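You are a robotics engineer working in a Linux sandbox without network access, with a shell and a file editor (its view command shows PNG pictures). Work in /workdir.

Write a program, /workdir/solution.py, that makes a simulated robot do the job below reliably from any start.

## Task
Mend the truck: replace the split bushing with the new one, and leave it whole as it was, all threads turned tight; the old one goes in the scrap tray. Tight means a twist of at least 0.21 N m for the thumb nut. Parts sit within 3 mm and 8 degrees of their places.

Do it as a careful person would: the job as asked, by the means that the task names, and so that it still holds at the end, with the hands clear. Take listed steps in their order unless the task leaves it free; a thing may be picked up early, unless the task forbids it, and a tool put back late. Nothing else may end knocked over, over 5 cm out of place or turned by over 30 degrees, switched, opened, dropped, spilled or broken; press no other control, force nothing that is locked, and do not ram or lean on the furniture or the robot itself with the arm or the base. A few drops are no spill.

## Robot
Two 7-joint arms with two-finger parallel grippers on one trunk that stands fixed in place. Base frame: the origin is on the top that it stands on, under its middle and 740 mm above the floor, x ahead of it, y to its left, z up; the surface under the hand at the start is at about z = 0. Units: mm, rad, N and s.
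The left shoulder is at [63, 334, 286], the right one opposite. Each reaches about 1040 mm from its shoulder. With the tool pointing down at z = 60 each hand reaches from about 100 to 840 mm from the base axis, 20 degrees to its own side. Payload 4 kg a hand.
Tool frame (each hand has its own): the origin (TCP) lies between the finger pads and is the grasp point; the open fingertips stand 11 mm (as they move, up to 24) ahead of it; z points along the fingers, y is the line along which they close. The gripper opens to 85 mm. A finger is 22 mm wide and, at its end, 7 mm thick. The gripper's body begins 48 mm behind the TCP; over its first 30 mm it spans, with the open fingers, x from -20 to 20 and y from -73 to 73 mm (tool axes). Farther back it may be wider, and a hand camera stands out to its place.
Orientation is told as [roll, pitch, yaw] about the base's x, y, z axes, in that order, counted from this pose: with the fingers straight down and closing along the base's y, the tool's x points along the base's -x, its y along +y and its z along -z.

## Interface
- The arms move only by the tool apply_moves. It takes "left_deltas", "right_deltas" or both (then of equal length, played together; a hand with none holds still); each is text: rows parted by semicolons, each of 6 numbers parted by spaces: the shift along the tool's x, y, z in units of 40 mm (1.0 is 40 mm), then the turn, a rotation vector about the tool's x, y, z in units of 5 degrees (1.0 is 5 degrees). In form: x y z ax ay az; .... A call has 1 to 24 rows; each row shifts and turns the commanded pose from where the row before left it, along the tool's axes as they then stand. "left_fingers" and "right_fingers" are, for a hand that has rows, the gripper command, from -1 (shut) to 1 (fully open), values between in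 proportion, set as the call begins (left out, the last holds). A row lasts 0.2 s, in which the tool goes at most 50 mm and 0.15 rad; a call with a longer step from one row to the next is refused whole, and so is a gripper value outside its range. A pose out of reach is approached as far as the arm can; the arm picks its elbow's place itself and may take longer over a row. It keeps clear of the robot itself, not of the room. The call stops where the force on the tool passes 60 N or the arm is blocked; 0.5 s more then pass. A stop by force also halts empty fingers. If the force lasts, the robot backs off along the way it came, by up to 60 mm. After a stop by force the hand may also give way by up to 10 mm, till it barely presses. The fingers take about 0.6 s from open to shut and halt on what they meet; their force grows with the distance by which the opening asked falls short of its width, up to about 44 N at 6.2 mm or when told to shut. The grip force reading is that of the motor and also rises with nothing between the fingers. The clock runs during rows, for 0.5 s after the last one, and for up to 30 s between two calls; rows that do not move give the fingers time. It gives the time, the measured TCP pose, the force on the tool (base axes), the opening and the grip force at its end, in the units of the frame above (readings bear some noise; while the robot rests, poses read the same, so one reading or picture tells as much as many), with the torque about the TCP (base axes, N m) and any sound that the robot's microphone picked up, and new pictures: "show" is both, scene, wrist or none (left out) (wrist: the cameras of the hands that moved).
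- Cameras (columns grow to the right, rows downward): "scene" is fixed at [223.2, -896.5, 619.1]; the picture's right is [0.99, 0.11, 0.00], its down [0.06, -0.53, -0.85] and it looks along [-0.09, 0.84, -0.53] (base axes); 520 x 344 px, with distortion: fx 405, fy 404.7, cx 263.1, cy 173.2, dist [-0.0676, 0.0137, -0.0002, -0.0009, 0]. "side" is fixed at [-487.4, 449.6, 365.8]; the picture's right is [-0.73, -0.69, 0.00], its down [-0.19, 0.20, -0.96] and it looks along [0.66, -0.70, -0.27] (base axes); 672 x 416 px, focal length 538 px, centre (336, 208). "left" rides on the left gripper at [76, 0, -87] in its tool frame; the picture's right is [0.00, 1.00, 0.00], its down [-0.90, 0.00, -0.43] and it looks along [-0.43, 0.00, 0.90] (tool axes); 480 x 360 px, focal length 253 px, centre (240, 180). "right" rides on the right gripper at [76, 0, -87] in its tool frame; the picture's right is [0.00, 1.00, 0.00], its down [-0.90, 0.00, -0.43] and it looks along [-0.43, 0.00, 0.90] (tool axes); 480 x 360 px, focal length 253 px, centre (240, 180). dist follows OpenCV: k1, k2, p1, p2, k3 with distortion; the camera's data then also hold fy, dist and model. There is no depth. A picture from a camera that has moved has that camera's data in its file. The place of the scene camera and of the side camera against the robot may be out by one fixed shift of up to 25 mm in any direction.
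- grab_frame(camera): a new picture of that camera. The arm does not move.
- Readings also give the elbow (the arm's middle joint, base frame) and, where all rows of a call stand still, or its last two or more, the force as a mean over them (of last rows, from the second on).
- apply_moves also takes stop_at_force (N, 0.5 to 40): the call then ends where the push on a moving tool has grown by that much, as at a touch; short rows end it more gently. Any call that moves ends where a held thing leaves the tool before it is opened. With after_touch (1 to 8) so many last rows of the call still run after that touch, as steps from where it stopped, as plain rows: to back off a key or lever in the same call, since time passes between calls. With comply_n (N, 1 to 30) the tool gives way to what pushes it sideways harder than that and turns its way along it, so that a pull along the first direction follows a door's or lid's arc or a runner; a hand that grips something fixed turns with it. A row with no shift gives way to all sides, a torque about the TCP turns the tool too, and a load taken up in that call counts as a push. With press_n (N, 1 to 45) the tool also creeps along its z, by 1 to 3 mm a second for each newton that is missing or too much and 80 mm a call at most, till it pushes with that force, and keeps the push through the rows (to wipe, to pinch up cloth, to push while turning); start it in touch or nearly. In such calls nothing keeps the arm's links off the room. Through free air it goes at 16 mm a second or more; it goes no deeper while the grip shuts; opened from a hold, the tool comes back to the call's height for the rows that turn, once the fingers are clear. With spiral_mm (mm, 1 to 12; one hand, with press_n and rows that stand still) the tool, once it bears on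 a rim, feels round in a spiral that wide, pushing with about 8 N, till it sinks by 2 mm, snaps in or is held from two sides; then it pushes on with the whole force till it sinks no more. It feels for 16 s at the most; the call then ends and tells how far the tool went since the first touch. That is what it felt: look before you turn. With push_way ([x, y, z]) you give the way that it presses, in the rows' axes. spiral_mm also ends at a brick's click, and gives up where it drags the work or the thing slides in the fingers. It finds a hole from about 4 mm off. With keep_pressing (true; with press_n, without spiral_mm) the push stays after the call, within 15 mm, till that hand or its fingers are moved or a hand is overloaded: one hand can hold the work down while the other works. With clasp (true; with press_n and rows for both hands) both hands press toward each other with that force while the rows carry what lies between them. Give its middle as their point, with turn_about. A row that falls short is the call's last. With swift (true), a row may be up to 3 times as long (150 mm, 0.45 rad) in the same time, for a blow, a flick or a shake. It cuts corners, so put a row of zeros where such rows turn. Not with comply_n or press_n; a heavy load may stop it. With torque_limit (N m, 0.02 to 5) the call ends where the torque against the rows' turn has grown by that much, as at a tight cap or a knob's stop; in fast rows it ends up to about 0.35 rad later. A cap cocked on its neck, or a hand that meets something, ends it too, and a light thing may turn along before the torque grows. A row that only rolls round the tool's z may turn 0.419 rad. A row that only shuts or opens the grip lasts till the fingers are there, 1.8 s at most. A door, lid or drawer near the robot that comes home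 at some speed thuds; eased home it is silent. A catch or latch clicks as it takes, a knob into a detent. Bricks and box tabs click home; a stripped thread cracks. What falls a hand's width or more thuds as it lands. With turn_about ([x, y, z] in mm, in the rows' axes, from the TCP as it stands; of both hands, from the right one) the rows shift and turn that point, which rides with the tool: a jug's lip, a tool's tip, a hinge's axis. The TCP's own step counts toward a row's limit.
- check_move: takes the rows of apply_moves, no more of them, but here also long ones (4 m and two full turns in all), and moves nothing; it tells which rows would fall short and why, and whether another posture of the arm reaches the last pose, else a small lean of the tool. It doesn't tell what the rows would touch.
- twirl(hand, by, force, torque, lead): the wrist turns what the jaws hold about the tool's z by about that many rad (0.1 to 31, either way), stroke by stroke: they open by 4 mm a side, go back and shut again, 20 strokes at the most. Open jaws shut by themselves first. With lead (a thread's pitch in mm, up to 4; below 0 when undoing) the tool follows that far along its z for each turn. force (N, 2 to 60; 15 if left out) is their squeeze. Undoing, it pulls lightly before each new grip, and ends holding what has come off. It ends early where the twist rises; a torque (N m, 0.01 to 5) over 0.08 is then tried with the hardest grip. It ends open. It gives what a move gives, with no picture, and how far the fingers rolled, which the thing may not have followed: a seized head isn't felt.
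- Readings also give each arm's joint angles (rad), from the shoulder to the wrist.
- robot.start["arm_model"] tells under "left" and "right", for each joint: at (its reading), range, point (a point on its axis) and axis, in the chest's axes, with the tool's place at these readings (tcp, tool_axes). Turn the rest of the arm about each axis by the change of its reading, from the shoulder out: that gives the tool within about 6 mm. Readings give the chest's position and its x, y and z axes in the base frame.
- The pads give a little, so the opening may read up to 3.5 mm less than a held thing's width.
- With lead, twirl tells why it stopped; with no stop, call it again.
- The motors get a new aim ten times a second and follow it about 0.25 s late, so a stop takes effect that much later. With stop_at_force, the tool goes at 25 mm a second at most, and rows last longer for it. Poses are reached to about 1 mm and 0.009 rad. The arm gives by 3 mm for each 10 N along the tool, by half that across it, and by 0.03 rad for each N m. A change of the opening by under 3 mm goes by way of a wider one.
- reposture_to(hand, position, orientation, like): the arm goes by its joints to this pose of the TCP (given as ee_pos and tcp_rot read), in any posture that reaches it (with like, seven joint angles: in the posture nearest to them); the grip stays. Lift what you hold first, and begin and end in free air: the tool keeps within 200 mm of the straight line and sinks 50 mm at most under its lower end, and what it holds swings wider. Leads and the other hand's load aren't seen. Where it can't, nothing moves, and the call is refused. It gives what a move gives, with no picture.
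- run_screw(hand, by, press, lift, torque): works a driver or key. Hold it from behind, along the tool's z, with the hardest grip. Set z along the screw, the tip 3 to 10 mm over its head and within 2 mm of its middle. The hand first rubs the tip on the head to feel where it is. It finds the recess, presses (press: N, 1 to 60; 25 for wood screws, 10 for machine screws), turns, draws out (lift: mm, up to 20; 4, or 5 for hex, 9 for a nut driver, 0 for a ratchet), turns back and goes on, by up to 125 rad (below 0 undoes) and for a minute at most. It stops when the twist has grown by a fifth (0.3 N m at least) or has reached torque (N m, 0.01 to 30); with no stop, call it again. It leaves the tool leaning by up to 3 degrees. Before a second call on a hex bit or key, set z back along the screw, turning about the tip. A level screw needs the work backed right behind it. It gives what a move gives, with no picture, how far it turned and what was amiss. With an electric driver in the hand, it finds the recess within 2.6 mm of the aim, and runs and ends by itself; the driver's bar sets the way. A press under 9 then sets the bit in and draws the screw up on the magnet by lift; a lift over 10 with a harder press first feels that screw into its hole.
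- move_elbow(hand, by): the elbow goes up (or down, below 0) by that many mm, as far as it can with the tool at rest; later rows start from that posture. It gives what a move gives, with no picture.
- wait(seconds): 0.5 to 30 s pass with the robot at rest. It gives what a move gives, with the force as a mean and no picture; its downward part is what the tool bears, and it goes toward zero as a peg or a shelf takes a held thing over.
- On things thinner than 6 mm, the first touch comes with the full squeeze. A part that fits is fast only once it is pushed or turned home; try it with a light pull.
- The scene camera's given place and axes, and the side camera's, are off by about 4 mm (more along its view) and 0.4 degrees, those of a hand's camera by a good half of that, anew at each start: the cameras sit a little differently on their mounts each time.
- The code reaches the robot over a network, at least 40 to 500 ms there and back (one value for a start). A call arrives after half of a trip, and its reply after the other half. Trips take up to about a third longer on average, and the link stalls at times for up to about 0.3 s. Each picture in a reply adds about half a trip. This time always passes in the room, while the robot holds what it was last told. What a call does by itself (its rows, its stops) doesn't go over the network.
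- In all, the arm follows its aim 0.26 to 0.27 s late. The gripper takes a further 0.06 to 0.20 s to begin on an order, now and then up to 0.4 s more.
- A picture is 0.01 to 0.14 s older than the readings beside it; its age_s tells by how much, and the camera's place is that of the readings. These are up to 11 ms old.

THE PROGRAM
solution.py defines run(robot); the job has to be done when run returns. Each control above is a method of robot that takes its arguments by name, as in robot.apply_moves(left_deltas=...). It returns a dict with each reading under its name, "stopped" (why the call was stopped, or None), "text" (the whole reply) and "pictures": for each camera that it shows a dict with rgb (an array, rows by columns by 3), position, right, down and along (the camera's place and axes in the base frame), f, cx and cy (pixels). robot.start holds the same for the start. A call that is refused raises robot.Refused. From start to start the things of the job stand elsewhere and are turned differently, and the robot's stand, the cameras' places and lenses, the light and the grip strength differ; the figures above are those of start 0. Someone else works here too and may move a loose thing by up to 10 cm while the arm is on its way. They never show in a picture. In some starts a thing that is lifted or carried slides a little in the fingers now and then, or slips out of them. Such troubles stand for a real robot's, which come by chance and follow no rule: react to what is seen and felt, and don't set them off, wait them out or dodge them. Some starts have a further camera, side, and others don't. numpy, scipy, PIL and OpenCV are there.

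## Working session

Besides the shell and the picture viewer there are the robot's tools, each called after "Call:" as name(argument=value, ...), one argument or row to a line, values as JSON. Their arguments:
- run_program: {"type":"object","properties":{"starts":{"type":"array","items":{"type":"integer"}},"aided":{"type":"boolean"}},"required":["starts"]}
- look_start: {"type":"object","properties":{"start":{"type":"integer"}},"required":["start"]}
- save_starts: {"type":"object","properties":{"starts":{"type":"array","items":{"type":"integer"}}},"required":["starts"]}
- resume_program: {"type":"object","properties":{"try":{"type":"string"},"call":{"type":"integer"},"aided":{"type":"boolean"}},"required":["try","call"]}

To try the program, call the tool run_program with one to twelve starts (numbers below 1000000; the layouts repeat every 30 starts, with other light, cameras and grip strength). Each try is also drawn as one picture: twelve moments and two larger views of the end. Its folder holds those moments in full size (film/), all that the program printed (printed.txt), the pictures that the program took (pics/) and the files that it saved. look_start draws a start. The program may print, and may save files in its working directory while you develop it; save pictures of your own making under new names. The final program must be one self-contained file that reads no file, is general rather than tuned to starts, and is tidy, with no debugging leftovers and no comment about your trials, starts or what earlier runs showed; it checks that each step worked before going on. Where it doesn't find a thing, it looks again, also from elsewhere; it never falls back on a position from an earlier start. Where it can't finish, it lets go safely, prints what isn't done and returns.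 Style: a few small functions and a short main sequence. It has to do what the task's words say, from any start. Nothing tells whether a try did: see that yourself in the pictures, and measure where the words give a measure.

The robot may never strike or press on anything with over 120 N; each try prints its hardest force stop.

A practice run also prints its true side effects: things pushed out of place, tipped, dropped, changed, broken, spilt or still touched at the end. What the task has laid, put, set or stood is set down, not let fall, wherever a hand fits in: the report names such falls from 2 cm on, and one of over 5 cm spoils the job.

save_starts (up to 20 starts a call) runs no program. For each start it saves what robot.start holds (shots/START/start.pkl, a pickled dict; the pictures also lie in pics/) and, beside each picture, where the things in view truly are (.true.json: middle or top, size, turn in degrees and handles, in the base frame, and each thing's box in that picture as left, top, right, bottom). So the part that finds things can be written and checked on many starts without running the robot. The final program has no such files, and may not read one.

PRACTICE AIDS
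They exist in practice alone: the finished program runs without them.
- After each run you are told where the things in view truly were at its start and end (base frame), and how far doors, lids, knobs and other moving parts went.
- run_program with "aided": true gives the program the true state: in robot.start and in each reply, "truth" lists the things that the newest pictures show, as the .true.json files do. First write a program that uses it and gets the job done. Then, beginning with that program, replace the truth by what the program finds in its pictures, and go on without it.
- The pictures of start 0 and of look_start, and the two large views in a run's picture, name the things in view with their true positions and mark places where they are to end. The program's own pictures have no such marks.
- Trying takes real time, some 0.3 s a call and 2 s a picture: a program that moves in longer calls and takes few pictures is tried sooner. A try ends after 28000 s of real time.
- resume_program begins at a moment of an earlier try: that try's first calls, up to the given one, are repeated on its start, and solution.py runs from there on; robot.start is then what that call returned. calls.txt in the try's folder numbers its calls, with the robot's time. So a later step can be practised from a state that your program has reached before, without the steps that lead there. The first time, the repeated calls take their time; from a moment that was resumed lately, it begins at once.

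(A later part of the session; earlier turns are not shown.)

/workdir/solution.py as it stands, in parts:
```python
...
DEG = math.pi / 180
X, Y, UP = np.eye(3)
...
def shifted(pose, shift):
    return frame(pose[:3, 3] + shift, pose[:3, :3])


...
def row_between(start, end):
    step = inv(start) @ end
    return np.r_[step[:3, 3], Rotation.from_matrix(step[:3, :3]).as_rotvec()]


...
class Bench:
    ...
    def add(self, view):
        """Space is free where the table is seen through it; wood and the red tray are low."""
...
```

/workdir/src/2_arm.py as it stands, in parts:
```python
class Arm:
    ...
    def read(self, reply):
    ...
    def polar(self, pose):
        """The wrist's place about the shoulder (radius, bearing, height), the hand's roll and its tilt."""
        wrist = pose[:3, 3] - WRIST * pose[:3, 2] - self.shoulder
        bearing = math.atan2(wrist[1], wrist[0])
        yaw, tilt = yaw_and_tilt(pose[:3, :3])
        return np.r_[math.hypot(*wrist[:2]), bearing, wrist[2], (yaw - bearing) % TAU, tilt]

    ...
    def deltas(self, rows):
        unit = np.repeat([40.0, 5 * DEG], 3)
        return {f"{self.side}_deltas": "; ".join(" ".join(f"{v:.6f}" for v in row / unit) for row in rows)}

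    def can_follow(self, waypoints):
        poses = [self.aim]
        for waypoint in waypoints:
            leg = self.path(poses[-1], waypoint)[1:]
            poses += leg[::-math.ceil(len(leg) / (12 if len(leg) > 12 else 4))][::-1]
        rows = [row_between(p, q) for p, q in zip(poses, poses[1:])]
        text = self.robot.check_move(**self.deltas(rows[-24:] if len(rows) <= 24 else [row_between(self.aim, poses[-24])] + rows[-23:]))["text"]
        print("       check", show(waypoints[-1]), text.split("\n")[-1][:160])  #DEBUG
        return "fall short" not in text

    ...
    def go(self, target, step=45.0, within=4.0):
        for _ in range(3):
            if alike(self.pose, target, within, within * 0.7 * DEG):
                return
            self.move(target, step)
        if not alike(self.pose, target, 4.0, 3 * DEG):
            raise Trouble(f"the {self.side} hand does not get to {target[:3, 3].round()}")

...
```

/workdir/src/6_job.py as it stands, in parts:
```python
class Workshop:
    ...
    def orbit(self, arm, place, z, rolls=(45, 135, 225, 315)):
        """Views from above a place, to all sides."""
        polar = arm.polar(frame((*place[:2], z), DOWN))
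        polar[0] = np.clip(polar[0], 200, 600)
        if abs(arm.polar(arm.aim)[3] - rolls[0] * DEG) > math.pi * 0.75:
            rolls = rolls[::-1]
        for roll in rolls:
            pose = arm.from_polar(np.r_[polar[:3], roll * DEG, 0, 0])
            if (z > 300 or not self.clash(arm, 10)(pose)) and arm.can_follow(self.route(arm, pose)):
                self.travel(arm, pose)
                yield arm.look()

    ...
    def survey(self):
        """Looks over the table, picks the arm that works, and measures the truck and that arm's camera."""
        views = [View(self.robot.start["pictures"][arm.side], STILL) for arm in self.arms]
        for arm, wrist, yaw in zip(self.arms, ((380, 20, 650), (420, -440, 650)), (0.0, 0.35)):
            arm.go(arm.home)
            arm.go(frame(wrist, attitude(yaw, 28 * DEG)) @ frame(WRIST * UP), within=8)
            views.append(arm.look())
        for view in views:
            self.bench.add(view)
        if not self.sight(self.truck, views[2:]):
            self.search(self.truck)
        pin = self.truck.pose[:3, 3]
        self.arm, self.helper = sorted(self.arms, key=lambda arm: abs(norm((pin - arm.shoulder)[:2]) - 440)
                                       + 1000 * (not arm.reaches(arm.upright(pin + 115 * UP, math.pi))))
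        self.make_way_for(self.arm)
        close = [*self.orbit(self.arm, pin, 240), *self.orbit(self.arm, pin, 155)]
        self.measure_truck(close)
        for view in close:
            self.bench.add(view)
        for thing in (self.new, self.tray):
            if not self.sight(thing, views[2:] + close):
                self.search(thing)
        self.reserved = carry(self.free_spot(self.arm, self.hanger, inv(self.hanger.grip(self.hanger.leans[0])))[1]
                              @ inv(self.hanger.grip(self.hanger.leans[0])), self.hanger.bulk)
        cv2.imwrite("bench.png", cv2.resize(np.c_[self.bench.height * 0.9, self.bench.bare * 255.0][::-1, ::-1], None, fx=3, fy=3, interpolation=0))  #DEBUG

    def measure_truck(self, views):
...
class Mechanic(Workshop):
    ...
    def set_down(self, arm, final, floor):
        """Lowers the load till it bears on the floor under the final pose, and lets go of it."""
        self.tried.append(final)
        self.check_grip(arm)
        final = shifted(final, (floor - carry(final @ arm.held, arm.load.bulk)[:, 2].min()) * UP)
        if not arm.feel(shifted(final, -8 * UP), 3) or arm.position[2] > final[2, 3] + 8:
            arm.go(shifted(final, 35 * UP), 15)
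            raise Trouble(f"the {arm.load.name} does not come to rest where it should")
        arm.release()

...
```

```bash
            if (arm.pose @ arm.held)[2, 3] < PIN_TOP - 3:
                break
        for _ in range(3):
            height = (arm.pose @ arm.held)[2, 3]
            if height < PIN_TOP - 3:
                arm.feel(shifted(arm.aim, (depth - 2 - height) * UP), 4, step=2)
            if (arm.pose @ arm.held)[2, 3] < depth + 2.5:
                return
        arm.go(at_height(seat, PIN_TOP + 14) @ inv(arm.held), 6)
        raise Trouble(f"the {part.name} does not go down the kingpin")

    def mount(self, part):
        self.thread(part, part.seat)
        self.arm.release()
        part.pose = self.seat(part)
        if part is self.hanger and not (self.sight(part, [self.arm.look()]) and alike(part.pose, self.seat(part), 3.5, 6.5 * DEG)):
            raise Trouble("the wheel hanger does not sit in its place")

    def regrip_nut(self, roll):
        """Opens the fingers, winds the wrist to this roll and grips the nut anew."""
        arm, nut = self.arm, self.nut
        arm.load = None
        arm.fingers(nut.opening - 4)
        arm.roll(arm.polar(arm.aim)[3] - roll)
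        arm.raise_elbow()
        arm.go(arm.upright(carry(nut.pose, nut.grip(0)[:3, 3]), roll), 6, within=1.0)
        if not arm.shut_on(nut):
            arm.release()
            nut.pose = frame(nut.pose[:3, 3] * (1, 1, 0))
            raise Trouble("the thumb nut is not between the fingers")

    def stroke(self, angle, **options):
        """Turns the gripped nut and follows it along the thread; tells whether the twist stopped that."""
        arm, nut = self.arm, self.nut
        height = np.clip(nut.pose[2, 3] - angle / TAU * PITCH, nut.seat, THREAD_TOP)
        if angle > 0:
            arm.move(shifted(arm.aim, -UP))
        nut.pose = at_height(self.seat(nut), height)
        return arm.roll(angle, **options)

    def unscrew(self):
        arm, nut = self.arm, self.nut
        nut.pose = at_height(self.seat(nut), min(nut.pose[2, 3], THREAD_TOP))
        self.travel(arm, arm.upright(self.truck.pose[:3, 3] + 155 * UP, UNWOUND))
        for _ in range(16):
            self.regrip_nut(UNWOUND)
            self.stroke(UNWOUND - WOUND)
            if nut.pose[2, 3] > THREAD_TOP - 1.5 and not arm.feel(shifted(arm.aim, 6 * UP), 5, step=1.5):
                arm.load, arm.held = nut, inv(nut.grip(0))
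                return arm.go(shifted(arm.aim, 14 * UP), 5)
        arm.release()
        raise Trouble("the thumb nut does not come off")

    def screw_on(self, nut):
        arm = self.arm
        self.thread(nut, THREAD_TOP)
        arm.load, nut.pose = None, at_height(self.seat(nut), THREAD_TOP)
        for _ in range(18):
            if self.stroke(WOUND - UNWOUND, torque_limit=0.15) and self.tighten():
                return arm.release()
            self.regrip_nut(WOUND)
        arm.release()
        raise Trouble("the thumb nut does not get tight")

    def tighten(self):
        arm = self.arm
        arm.read(self.robot.twirl(hand=arm.side, by=1.2, force=30, torque=TIGHT, lead=PITCH))
        arm.aim = arm.pose
        log_move(arm, 0)  #DEBUG
        return "rose to the torque" in str(arm.reply["stopped"])

    def inspect(self):
        """Measures the nut and the hanger on the finished truck."""
        views = list(self.orbit(self.arm, self.truck.pose[:3, 3], 155))
        for part, leeway in ((self.nut, (1, 1, 4, 0, 0, 0)), (self.hanger, self.hanger.leeway)):
            pose, support, _ = fit(views, part.shape, self.seat(part), leeway, reaches=(8, 8) + NEAR)
            print(f"       inspect {part.name} {support:.2f}", row_between(self.seat(part), pose))  #DEBUG
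            if not alike(pose, self.seat(part), 2.5, 5 * DEG):
                raise Trouble(f"the {part.name} is not in its place")

    def withdraw(self):
        """Sets down whatever is still held and takes the hands clear."""
        for arm in self.arms:
            try:
                if arm.load:
                    self.park(arm.load, arm)
            except (Trouble, self.robot.Refused):
                if arm.load:
                    arm.feel(at_height(arm.aim, 15), 4)
            if arm.width < 33:
                arm.release()
            arm.move(at_height(arm.aim, max(arm.position[2], 240)))


def run(robot):
    job = Mechanic(robot)
    steps = [("find the truck, the new bushing and the scrap tray", job.survey)]
    moves = [(part, "take off", job.park) for part in (job.nut, job.washer, job.cone, job.hanger)]
    moves += [(job.old, "scrap", job.scrap)]
    moves += [(part, "mount", job.mount) for part in (job.new, job.hanger, job.cone, job.washer)]
    moves += [(job.nut, "screw on", job.screw_on)]
    steps += [(f"{verb} the {part.name}", functools.partial(job.transfer, part, put)) for part, verb, put in moves]
    steps += [("check the finished truck", job.inspect)]
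    try:
        while steps:
            print("==", steps[0][0])  #DEBUG
            steps[0][1]()
            steps.pop(0)
    except (Trouble, robot.Refused) as trouble:
        print(f"Stopped: {trouble}. Not done: {'; '.join(name for name, _ in steps)}.")
    job.withdraw()
E
sed -i 's/^import itertools/import functools\nimport itertools/' src/1_geo.py
python3 - <<'E'
s=open('/workdir/src/5_things.py').read()
s=s.replace('name, seat, width, opening, room = "wheel hanger", 55.0, 23.5, 36.0, 25.0','name, seat, height, width, opening, room = "wheel hanger", 55.0, 6.0, 23.5, 36.0, 25.0')
open('/workdir/src/5_things.py','w').write(s)
E
cat src/*.py > solution.py; python3 -c "import solution"; wc -l solution.py; python3 -m pyflakes solution.py 2>&1 | head
```

```text
999 solution.py
python3.13: No module named pyflakes
```

```bash
cd /workdir && python3 - <<'E'
s=open('src/6_job.py').read()
s=s.replace("np.r_[polar[:3], roll * DEG, 0, 0])","np.r_[polar[:3], roll * DEG, 0, 0, 0])")
s=s.replace("""        close = [*self.orbit(self.arm, pin, 240), *self.orbit(self.arm, pin, 155)]
        self.measure_truck(close)
        for view in close:
            self.bench.add(view)
""","""        close = []
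        for z in (325, 160):
            for view in self.orbit(self.arm, pin, z):
                self.bench.add(view)
                close.append(view)
        self.measure_truck(close)
""")
s=s.replace("""        arm.go(shifted(final, 35 * UP), 15)
        self.set_down(arm, final, self.tray.floor)""","""        final = shifted(final, (self.tray.pose - middle)[:3, 3])
        arm.go(shifted(final, 35 * UP), 15)
        self.set_down(arm, final, self.tray.floor)""")
open('src/6_job.py','w').write(s)
s=open('src/2_arm.py').read()
s=s.replace("self.deltas(rows[-24:] if len(rows) <= 24 else [row_between(self.aim, poses[-24])] + rows[-23:]))","self.deltas(rows))")
s=s.replace("math.ceil(len(leg) / (12 if len(leg) > 12 else 4))","math.ceil(len(leg) / 6)")
open('src/2_arm.py','w').write(s)
E
cat src/*.py > solution.py; python3 -c "import solution"; wc -l src/*
```

```text
   17 src/0_debug.py
  103 src/1_geo.py
  139 src/2_arm.py
   87 src/3_view.py
  102 src/4_fit.py
  125 src/5_things.py
  429 src/6_job.py
 1002 total
```

Call:
run_program(
  starts=[36,31,53,82],
  aided=true,
)

```text
start 36: the program crashed; ended at 2 s after 2 calls; force stops 0; side effects: none; picture: runs/015_start36/film.png
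truly, at the start (base frame, mm): new bushing middle [412.0, -555.0, 8.0], turned 170.0 degrees; wheel hanger middle [293.0, -344.0, 67.0], turned -45.0 degrees; cone bushing middle [276.0, -361.0, 67.0], turned -45.0 degrees; thick washer middle [276.0, -361.0, 76.0], turned -45.0 degrees; thumb nut middle [276.0, -361.0, 87.0], turned -45.0 degrees; split bushing middle [276.0, -361.0, 48.0], turned -45.0 degrees; truck scrap top [28.0, -141.0, 4.0], turned -45.0 degrees; leaflet middle [538.0, -54.0, 133.0], turned -46.0 degrees; peg board middle [537.0, -594.0, 11.0], turned -45.0 degrees; sun stick middle [262.0, 106.0, 9.0], turned -134.0 degrees
truly, at the end (base frame, mm): new bushing middle [412.0, -555.0, 8.0], turned 170.0 degrees; wheel hanger middle [293.0, -344.0, 67.0], turned -45.0 degrees; cone bushing middle [276.0, -361.0, 67.0], turned -45.0 degrees; thick washer middle [276.0, -361.0, 76.0], turned -45.0 degrees; thumb nut middle [276.0, -361.0, 87.0], turned -45.0 degrees; split bushing middle [276.0, -361.0, 48.0], turned -45.0 degrees; truck scrap top [28.0, -141.0, 4.0], turned -45.0 degrees; peg board middle [537.0, -594.0, 11.0], turned -45.0 degrees; sun stick middle [262.0, 106.0, 9.0], turned -134.0 degrees; leaflet middle [538.0, -54.0, 133.0], turned -46.0 degrees
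== find the truck, the new bushing and the scrap tray
   2.0 survey               l  7 [233.4  21.  376.4] e[-1.1  1.   0.1] y0.1 t27.8 F[0.  0.  0.2] Tz0.01 w85.1 sw2 
Traceback (most recent call last):
  File "solution.py", line 998, in run
    steps[0][1]()
    ~~~~~~~~~~~^^
  File "solution.py", line 693, in survey
    views.append(arm.look())
                 ~~~~~~~~^^
  File "solution.py", line 146, in look
    log_truth(reply)  #DEBUG
    ~~~~~~~~~^^^^^^^
  File "solution.py", line 17, in log_truth
    print(f"{reply['time']:6.1f} look", " ".join(t))
             ~~~~~^^^^^^^^
KeyError: 'time'

start 31: the program crashed; ended at 4 s after 3 calls; force stops 0; side effects: none; picture: runs/015_start31/film.png
truly, at the start (base frame, mm): new bushing middle [257.0, -289.0, 8.0], turned -90.0 degrees; wheel hanger middle [164.0, -150.0, 67.0], turned -90.0 degrees; cone bushing middle [140.0, -150.0, 67.0], turned -90.0 degrees; thick washer middle [140.0, -150.0, 76.0], turned -90.0 degrees; thumb nut middle [140.0, -150.0, 87.0], turned -90.0 degrees; split bushing middle [140.0, -150.0, 48.0], turned -90.0 degrees; truck scrap top [120.0, 180.0, 4.0], turned -90.0 degrees; leaflet middle [462.0, -243.0, 133.0], turned -86.0 degrees; sun stick middle [460.0, 190.0, 9.0], turned -179.0 degrees; peg board middle [160.0, -500.0, 11.0], turned -90.0 degrees
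truly, at the end (base frame, mm): new bushing middle [257.0, -289.0, 8.0], turned -90.0 degrees; wheel hanger middle [164.0, -150.0, 67.0], turned -90.0 degrees; cone bushing middle [140.0, -150.0, 67.0], turned -90.0 degrees; thick washer middle [140.0, -150.0, 76.0], turned -90.0 degrees; thumb nut middle [140.0, -150.0, 87.0], turned -90.0 degrees; split bushing middle [140.0, -150.0, 48.0], turned -90.0 degrees; truck scrap top [120.0, 180.0, 4.0], turned -90.0 degrees; scrap tray middle [120.0, 180.0, 14.0], turned -90.0 degrees; leaflet middle [462.0, -243.0, 133.0], turned -86.0 degrees; peg board middle [160.0, -500.0, 11.0], turned -90.0 degrees
== find the truck, the new bushing and the scrap tray
   1.1 survey               l  2 [454.8 -82.  352.3] e[ 2.2 -0.6  2.3] y-0.0 t0.1 F[ 0.6 -0.4  0.2] Tz0.02 w85.2 sw1 
   3.2 survey               l  7 [230.7  22.6 375.9] e[-3.8  2.6 -0.4] y0.1 t27.9 F[-0.2  0.3 -0.6] Tz0.03 w85.2 sw2 
Traceback (most recent call last):
  File "solution.py", line 998, in run
    steps[0][1]()
    ~~~~~~~~~~~^^
  File "solution.py", line 693, in survey
    views.append(arm.look())
                 ~~~~~~~~^^
  File "solution.py", line 146, in look
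    log_truth(reply)  #DEBUG
    ~~~~~~~~~^^^^^^^
  File "solution.py", line 17, in log_truth
    print(f"{reply['time']:6.1f} look", " ".join(t))
             ~~~~~^^^^^^^^
KeyError: 'time'

start 53: the program crashed; ended at 4 s after 3 calls; force stops 0; side effects: none; picture: runs/015_start53/film.png
truly, at the start (base frame, mm): new bushing middle [379.0, -547.0, 8.0], turned -90.0 degrees; wheel hanger middle [363.0, -414.0, 67.0], turned -45.0 degrees; cone bushing middle [346.0, -431.0, 67.0], turned -45.0 degrees; thick washer middle [346.0, -431.0, 76.0], turned -45.0 degrees; thumb nut middle [346.0, -431.0, 87.0], turned -45.0 degrees; split bushing middle [346.0, -431.0, 48.0], turned -45.0 degrees; truck scrap top [99.0, -212.0, 4.0], turned -45.0 degrees; leaflet middle [600.0, -295.0, 133.0], turned -33.0 degrees; sun stick middle [332.0, 35.0, 9.0], turned -134.0 degrees; peg board middle [608.0, -665.0, 11.0], turned -45.0 degrees
truly, at the end (base frame, mm): new bushing middle [379.0, -547.0, 8.0], turned -90.0 degrees; wheel hanger middle [363.0, -414.0, 67.0], turned -45.0 degrees; cone bushing middle [346.0, -431.0, 67.0], turned -45.0 degrees; thick washer middle [346.0, -431.0, 76.0], turned -45.0 degrees; thumb nut middle [346.0, -431.0, 87.0], turned -45.0 degrees; split bushing middle [346.0, -431.0, 48.0], turned -45.0 degrees; truck scrap top [99.0, -212.0, 4.0], turned -45.0 degrees; sun stick middle [332.0, 35.0, 9.0], turned -134.0 degrees; leaflet middle [600.0, -295.0, 133.0], turned -33.0 degrees; peg board middle [608.0, -665.0, 11.0], turned -45.0 degrees
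== find the truck, the new bushing and the scrap tray
   1.4 survey               l  3 [537.6 -75.7 351.7] e[-0.3  1.   1.7] y-0.0 t0.1 F[ 0.7 -0.3  0.2] Tz0.02 w85.1 sw10 
   4.1 survey               l  9 [233.9  20.4 375.2] e[-0.6  0.4 -1.1] y0.2 t28.1 F[0.4 0.  0.3] Tz-0.01 w85.1 sw5 
Traceback (most recent call last):
  File "solution.py", line 998, in run
    steps[0][1]()
    ~~~~~~~~~~~^^
  File "solution.py", line 693, in survey
    views.append(arm.look())
                 ~~~~~~~~^^
  File "solution.py", line 146, in look
    log_truth(reply)  #DEBUG
    ~~~~~~~~~^^^^^^^
  File "solution.py", line 17, in log_truth
    print(f"{reply['time']:6.1f} look", " ".join(t))
             ~~~~~^^^^^^^^
KeyError: 'time'

start 82: the program crashed; ended at 3 s after 2 calls; force stops 0; side effects: none; picture: runs/015_start82/film.png
truly, at the start (base frame, mm): new bushing middle [211.0, -436.0, 18.0], turned 8.0 degrees; wheel hanger middle [164.0, -150.0, 67.0], turned -90.0 degrees; cone bushing middle [140.0, -150.0, 67.0], turned -90.0 degrees; thick washer middle [140.0, -150.0, 76.0], turned -90.0 degrees; thumb nut middle [140.0, -150.0, 87.0], turned -90.0 degrees; split bushing middle [140.0, -150.0, 48.0], turned -90.0 degrees; truck scrap top [120.0, 180.0, 4.0], turned -90.0 degrees; leaflet middle [489.0, -159.0, 133.0], turned -93.0 degrees; peg board middle [196.0, -502.0, 11.0], turned -99.0 degrees; sun stick middle [460.0, 190.0, 9.0], turned -179.0 degrees
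truly, at the end (base frame, mm): new bushing middle [211.0, -436.0, 18.0], turned 8.0 degrees; wheel hanger middle [164.0, -150.0, 67.0], turned -90.0 degrees; cone bushing middle [140.0, -150.0, 67.0], turned -90.0 degrees; thick washer middle [140.0, -150.0, 76.0], turned -90.0 degrees; thumb nut middle [140.0, -150.0, 87.0], turned -90.0 degrees; split bushing middle [140.0, -150.0, 48.0], turned -90.0 degrees; truck scrap top [120.0, 180.0, 4.0], turned -90.0 degrees; peg board middle [196.0, -502.0, 11.0], turned -99.0 degrees; scrap tray middle [120.0, 180.0, 14.0], turned -90.0 degrees; leaflet middle [489.0, -159.0, 133.0], turned -93.0 degrees
== find the truck, the new bushing and the scrap tray
   1.8 survey               l  5 [234.3  20.1 376.9] e[-0.2  0.1  0.6] y0.1 t27.8 F[-0.5  0.4 -0.3] Tz0.02 w85.1 sw5 
Traceback (most recent call last):
  File "solution.py", line 998, in run
    steps[0][1]()
    ~~~~~~~~~~~^^
  File "solution.py", line 693, in survey
    views.append(arm.look())
                 ~~~~~~~~^^
  File "solution.py", line 146, in look
    log_truth(reply)  #DEBUG
    ~~~~~~~~~^^^^^^^
  File "solution.py", line 17, in log_truth
    print(f"{reply['time']:6.1f} look", " ".join(t))
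             ~~~~~^^^^^^^^
KeyError: 'time'
```

```bash
cd /workdir && ls -la . src dev && cat src/0_debug.py src/1_geo.py src/2_arm.py
```

```text
.:
total 88
drwxr-xr-x  9 agent agent  4096 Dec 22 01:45 .
drwxr-xr-x 22 root  root   4096 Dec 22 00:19 ..
drwxr-xr-x  2 agent agent  4096 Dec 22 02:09 dev
drwxr-xr-x  2 agent agent  4096 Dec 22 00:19 pics
drwxr-xr-x 24 agent agent  4096 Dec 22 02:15 runs
drwxr-xr-x 32 agent agent  4096 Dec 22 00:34 shots
-rw-r--r--  1 agent agent 49435 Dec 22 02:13 solution.py
drwxr-xr-x  2 agent agent  4096 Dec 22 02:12 src
drwxr-xr-x  3 agent agent  4096 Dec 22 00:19 start0
drwxr-xr-x  2 agent agent  4096 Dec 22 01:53 viz

dev:
total 100
drwxr-xr-x 2 agent agent 4096 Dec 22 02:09 .
drwxr-xr-x 9 agent agent 4096 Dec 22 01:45 ..
-rw-r--r-- 1 agent agent 5323 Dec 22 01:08 base.py
-rw-r--r-- 1 agent agent 1513 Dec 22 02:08 col.py
-rw-r--r-- 1 agent agent 2618 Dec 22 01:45 d1.py
-rw-r--r-- 1 agent agent 1987 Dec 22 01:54 d2.py
-rw-r--r-- 1 agent agent 1799 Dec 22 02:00 d3.py
-rw-r--r-- 1 agent agent  597 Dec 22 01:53 dims.pkl
-rw-r--r-- 1 agent agent 3663 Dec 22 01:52 dims.py
-rw-r--r-- 1 agent agent  861 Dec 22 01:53 dims2.py
-rw-r--r-- 1 agent agent 2267 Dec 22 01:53 dims3.py
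-rw-r--r-- 1 agent agent 1128 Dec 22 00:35 e1.py
-rw-r--r-- 1 agent agent 1807 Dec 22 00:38 e2.py
-rw-r--r-- 1 agent agent  779 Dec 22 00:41 e3.py
-rw-r--r-- 1 agent agent 2112 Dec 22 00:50 e4.py
-rw-r--r-- 1 agent agent  760 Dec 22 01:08 e5.py
-rw-r--r-- 1 agent agent 2690 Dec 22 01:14 e6.py
-rw-r--r-- 1 agent agent 2012 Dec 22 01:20 e7.py
-rw-r--r-- 1 agent agent 2917 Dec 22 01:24 e8.py
-rw-r--r-- 1 agent agent 1717 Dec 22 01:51 lab.py
-rw-r--r-- 1 agent agent  643 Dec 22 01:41 layouts.py
-rw-r--r-- 1 agent agent  852 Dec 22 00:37 sheet.py
-rw-r--r-- 1 agent agent  609 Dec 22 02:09 t1.py
-rw-r--r-- 1 agent agent 1341 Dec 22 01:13 tools.py

src:
total 72
drwxr-xr-x 2 agent agent  4096 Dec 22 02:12 .
drwxr-xr-x 9 agent agent  4096 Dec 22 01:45 ..
-rw-r--r-- 1 agent agent  1276 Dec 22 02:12 0_debug.py
-rw-r--r-- 1 agent agent  2937 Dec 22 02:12 1_geo.py
-rw-r--r-- 1 agent agent  6624 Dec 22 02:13 2_arm.py
-rw-r--r-- 1 agent agent  4739 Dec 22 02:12 3_view.py
-rw-r--r-- 1 agent agent  5131 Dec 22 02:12 4_fit.py
-rw-r--r-- 1 agent agent  6756 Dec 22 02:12 5_things.py
-rw-r--r-- 1 agent agent 21972 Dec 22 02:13 6_job.py
import sys
import numpy as np
np.set_printoptions(suppress=True, precision=2, linewidth=250)
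def log_move(a, n):
    r = a.reply
    extra = [l[:130] for l in r["text"].split("\n") if not l.startswith(("left_", "right_", "chest", "time", "left joints allow", "right joints allow", "truth"))]
    yaw, tilt = yaw_and_tilt(a.pose[:3, :3])
    f = sys._getframe(2); names = []
    while f and len(names) < 2 and f.f_code.co_name != "run":
        if f.f_code.co_name not in ("<genexpr>", "move", "play", "go", "<lambda>"): names.append(f.f_code.co_name)
        f = f.f_back
    print(f"{r['time']:6.1f} {'<'.join(names):20s} {a.side[0]}{n:3d} {a.position} e{(a.position - a.aim[:3, 3]).round(1)} y{yaw / DEG:.1f} t{np.linalg.norm(tilt) / DEG:.1f} F{a.force.round(1)} Tz{a.torque[2]} w{a.width} sw{a.swivel() / DEG:.0f}", extra or "")
def show(p):
    return None if p is None else f"{p[:3, 3].round(1)} {Rotation.from_matrix(p[:3, :3]).as_euler('xyz', True).round(1)}"
def log_truth(reply):
    t = [f"{t['name'].split()[-1 if 'bush' not in t['name'] else 0]}{[round(x) for x in t['centre']]}y{t['yaw']:.0f}t{t['tilt']}" for t in reply.get("truth", []) if any(k in t["name"] for k in ("bushing", "nut", "washer", "hanger"))]
    print(f"{reply['time']:6.1f} look", " ".join(t))
"""Replaces the split bushing of a skateboard truck and builds the truck up again.

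Poses are 4x4 matrices in the base frame (mm, rad). Things are found in the hand cameras'
pictures, by fitting their edges.
"""
import functools
import itertools
import math

import cv2
import numpy as np
from numpy.linalg import inv, norm
from scipy import ndimage
from scipy.signal import fftconvolve
from scipy.spatial.transform import Rotation

TAU = 2 * math.pi
DEG = math.pi / 180
X, Y, UP = np.eye(3)
DOWN = np.diag([-1.0, 1.0, -1.0])
STILL = np.zeros(6)

# The robot: link lengths, the shut fingertips' lead, and points on the hand's hull (tool frame).
WRIST, UPPER_ARM, FOREARM, TIPS = 310.0, 421.0, 314.0, 23.9
HAND = np.array([(x, side * y, z) for side in (-1, 1) for xs, y, z in (
    ((-11, 11), 22, 22), ((-15, 15), 50, -12), ((-25, 0, 25), 73, -50), ((60, 100), 45, -75), ((100,), 10, -75),
    ((-40, 40), 30, -120), ((-40, 40), 30, -180), ((-40, 40), 30, -240), ((-45, 45), 35, -310)) for x in xs])

# The truck: heights on the kingpin, its thread, and the axle as seen from the hanger's ring.
PIN_TOP, THREAD_TOP, PITCH = 94.6, 88.0, 1.5
AXLE = np.array([32.8, 0.0, 11.5])
TIGHT = 0.33

# The wrist's roll at the two ends of a stroke on the nut.
WOUND, UNWOUND = 300 * DEG, 60 * DEG

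# How far from a guessed outline an edge is sought (pixels), round by round.
NEAR = (5, 4, 3, 2.5, 2, 1.5, 1.5)
FAR = (14, 14, 10, 10, 7) + NEAR


class Trouble(Exception):
    """A step did not work."""


def turn(vector):
    return Rotation.from_rotvec(np.array(vector, float)).as_matrix()


def way(angle):
    return np.array([math.cos(angle), math.sin(angle), 0.0])


def frame(position=(0, 0, 0), axes=np.eye(3)):
    pose = np.eye(4)
    pose[:3, :3], pose[:3, 3] = axes, position
    return pose


def shifted(pose, shift):
    return frame(pose[:3, 3] + shift, pose[:3, :3])


def at_height(pose, z):
    return shifted(pose, (z - pose[2, 3]) * UP)


def backed(tool, distance):
    return shifted(tool, -distance * tool[:3, 2])


def spun(pose, angle):
    return pose @ frame(axes=turn(UP * angle))


def carry(pose, points):
    return np.asarray(points, float) @ pose[:3, :3].T + pose[:3, 3]


def step_of(row):
    return frame(row[:3], turn(row[3:]))


def row_between(start, end):
    step = inv(start) @ end
    return np.r_[step[:3, 3], Rotation.from_matrix(step[:3, :3]).as_rotvec()]


def alike(pose, other, distance, angle):
    row = row_between(pose, other)
    return norm(row[:3]) < distance and norm(row[3:]) < angle


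def attitude(yaw, lean=0.0):
    """Tool axes with the fingers down, leaning about their closing line (camera side up)."""
    return turn(UP * yaw) @ turn(Y * lean) @ DOWN


def yaw_and_tilt(axes):
    hinge = np.cross(-UP, axes[:, 2])
    tilt = hinge / max(norm(hinge), 1e-9) * math.atan2(norm(hinge), -axes[2, 2])
    level = turn(-tilt) @ axes
    return math.atan2(-level[1, 0], -level[0, 0]), tilt


class Arm:
    """One arm: its readings, the pose that it was last told to take, what it holds, and its moves."""

    def __init__(self, robot, side):
        self.robot, self.side = robot, side
        self.shoulder = np.array([60.0, 330.0 if side == "left" else -330.0, 286.0])
        self.camera_error = STILL
        self.load = self.held = None
        self.read(robot.start)
        self.aim = self.pose
        self.home = at_height(self.pose, max(self.position[2], 350))

    def read(self, reply):
        def value(name):
            return np.array(reply[f"{self.side}_{name}"], float)
        self.reply = reply
        self.position, self.width, self.elbow = value("ee_pos"), float(value("width")), value("elbow")
        self.pose = frame(self.position, Rotation.from_euler("xyz", value("tcp_rot")).as_matrix() @ DOWN)
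        self.joints, self.force = value("joint angles"), value("ft_force")
        self.torque = value("torque")  #DEBUG

    def look(self):
        reply = self.robot.grab_frame(camera=self.side)
        log_truth(reply)  #DEBUG
        return View(reply["pictures"][self.side], self.camera_error)

    def polar(self, pose):
        """The wrist's place about the shoulder (radius, bearing, height), the hand's roll and its tilt."""
        wrist = pose[:3, 3] - WRIST * pose[:3, 2] - self.shoulder
        bearing = math.atan2(wrist[1], wrist[0])
        yaw, tilt = yaw_and_tilt(pose[:3, :3])
        return np.r_[math.hypot(*wrist[:2]), bearing, wrist[2], (yaw - bearing) % TAU, tilt]

    def from_polar(self, p):
        axes = turn(p[4:]) @ attitude(p[1] + p[3])
        return frame(self.shoulder + p[0] * way(p[1]) + p[2] * UP + WRIST * axes[:, 2], axes)

    def upright(self, position, roll):
        """The tool's pose with the fingers straight down and the wrist rolled this far."""
        return frame(position, attitude(self.polar(frame(position, DOWN))[1] + roll))

    def reaches(self, pose):
        radius, bearing, height, roll = self.polar(pose)[:4]
        span = math.hypot(radius, height)
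        if not (252 < span < 715 and radius > 150 and 28 * DEG < roll < 332 * DEG and abs(bearing) < 2.4):
            return False
        pitch = math.atan2(height, radius) - math.acos((FOREARM**2 + span**2 - UPPER_ARM**2) / (2 * FOREARM * span))
        return (math.cos(pitch) * way(bearing) + math.sin(pitch) * UP) @ pose[:3, 2] > math.cos(1.95)

    def path(self, start, end, step=45.0):
        """Poses from start to end, round the shoulder and within the wrist's range."""
        a, b = self.polar(start), self.polar(end)
        count = max(1, math.ceil(norm(end[:3, 3] - start[:3, 3]) / step))
        while True:
            poses = [self.from_polar(a + (b - a) * i / count) for i in range(count + 1)]
            rows = np.array([row_between(p, q) for p, q in zip(poses, poses[1:])])
            excess = max(norm(rows[:, :3], axis=1).max() / step, norm(rows[:, 3:], axis=1).max() / 0.145)
            if excess < 1.001:
                return poses
            count = math.ceil(count * excess)

    def deltas(self, rows):
        unit = np.repeat([40.0, 5 * DEG], 3)
        return {f"{self.side}_deltas": "; ".join(" ".join(f"{v:.6f}" for v in row / unit) for row in rows)}

    def can_follow(self, waypoints):
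        poses = [self.aim]
        for waypoint in waypoints:
            leg = self.path(poses[-1], waypoint)[1:]
            poses += leg[::-math.ceil(len(leg) / 6)][::-1]
        rows = [row_between(p, q) for p, q in zip(poses, poses[1:])]
        text = self.robot.check_move(**self.deltas(rows))["text"]
        print("       check", show(waypoints[-1]), text.split("\n")[-1][:160])  #DEBUG
        return "fall short" not in text

    def play(self, rows, **options):
        """Runs the rows and tells whether they were stopped or fell short."""
        self.read(self.robot.apply_moves(**self.deltas(rows), **options))
        for row in rows:
            self.aim = self.aim @ step_of(row)
        stopped = bool(self.reply["stopped"]) or "as far as the arm can" in self.reply["text"]
        log_move(self, len(rows))  #DEBUG
        if stopped:
            self.aim = self.pose
        elif np.any(rows) and norm(self.force[:2]) < 2 and -6 < self.force[2] < 2:
            self.aim = self.aim @ step_of(0.3 * row_between(self.aim, self.pose))
        if self.load and (self.width < self.load.width - 7 or "left the tool" in self.reply["text"]):
            part, self.load = self.load, None
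            part.pose = self.pose @ self.held
            raise Trouble(f"the {part.name} has slipped out of the fingers")
        return stopped

    def move(self, target, step=45.0, **options):
        poses = self.path(self.aim, target, step)
        rows = [row_between(p, q) for p, q in zip(poses, poses[1:])] + [STILL]
        return any(self.play(rows[i:i + 24], **options) for i in range(0, len(rows), 24))

    def feel(self, target, force, step=4.0):
        """Moves slowly towards the target and tells whether a touch ended that."""
        return self.move(target, step, stop_at_force=force)

    def go(self, target, step=45.0, within=4.0):
        for _ in range(3):
            if alike(self.pose, target, within, within * 0.7 * DEG):
                return
            self.move(target, step)
        if not alike(self.pose, target, 4.0, 3 * DEG):
            raise Trouble(f"the {self.side} hand does not get to {target[:3, 3].round()}")

    def roll(self, angle, **options):
        """Turns the tool about its z; a positive angle winds a nut on."""
        count = max(1, math.ceil(abs(angle) / 0.25))
        return self.play([np.r_[0, 0, 0, 0, 0, angle / count]] * count, **options)

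    def fingers(self, width):
        self.play([STILL], **{f"{self.side}_fingers": width / 42.5 - 1})

    def shut_on(self, part):
        self.fingers(0)
        return abs(self.width - part.width) < 2.6

    def release(self):
        """Opens the fingers and draws them back from what they held."""
        if self.load:
            self.load.pose, self.load = self.pose @ self.held, None
        self.fingers(min(self.width + 13, 85))
        self.move(backed(self.aim, 60), 20)

    def swivel(self):
        line = self.position - WRIST * self.pose[:3, 2] - self.shoulder
        aside, elbow = np.cross(UP, line) / norm(line[:2]), self.elbow - self.shoulder
        return math.atan2(elbow @ aside, elbow @ np.cross(line / norm(line), aside))

    def raise_elbow(self):
        if abs(self.swivel()) > 45 * DEG:
            self.read(self.robot.move_elbow(hand=self.side, by=300))
            log_move(self, 0)  #DEBUG
```

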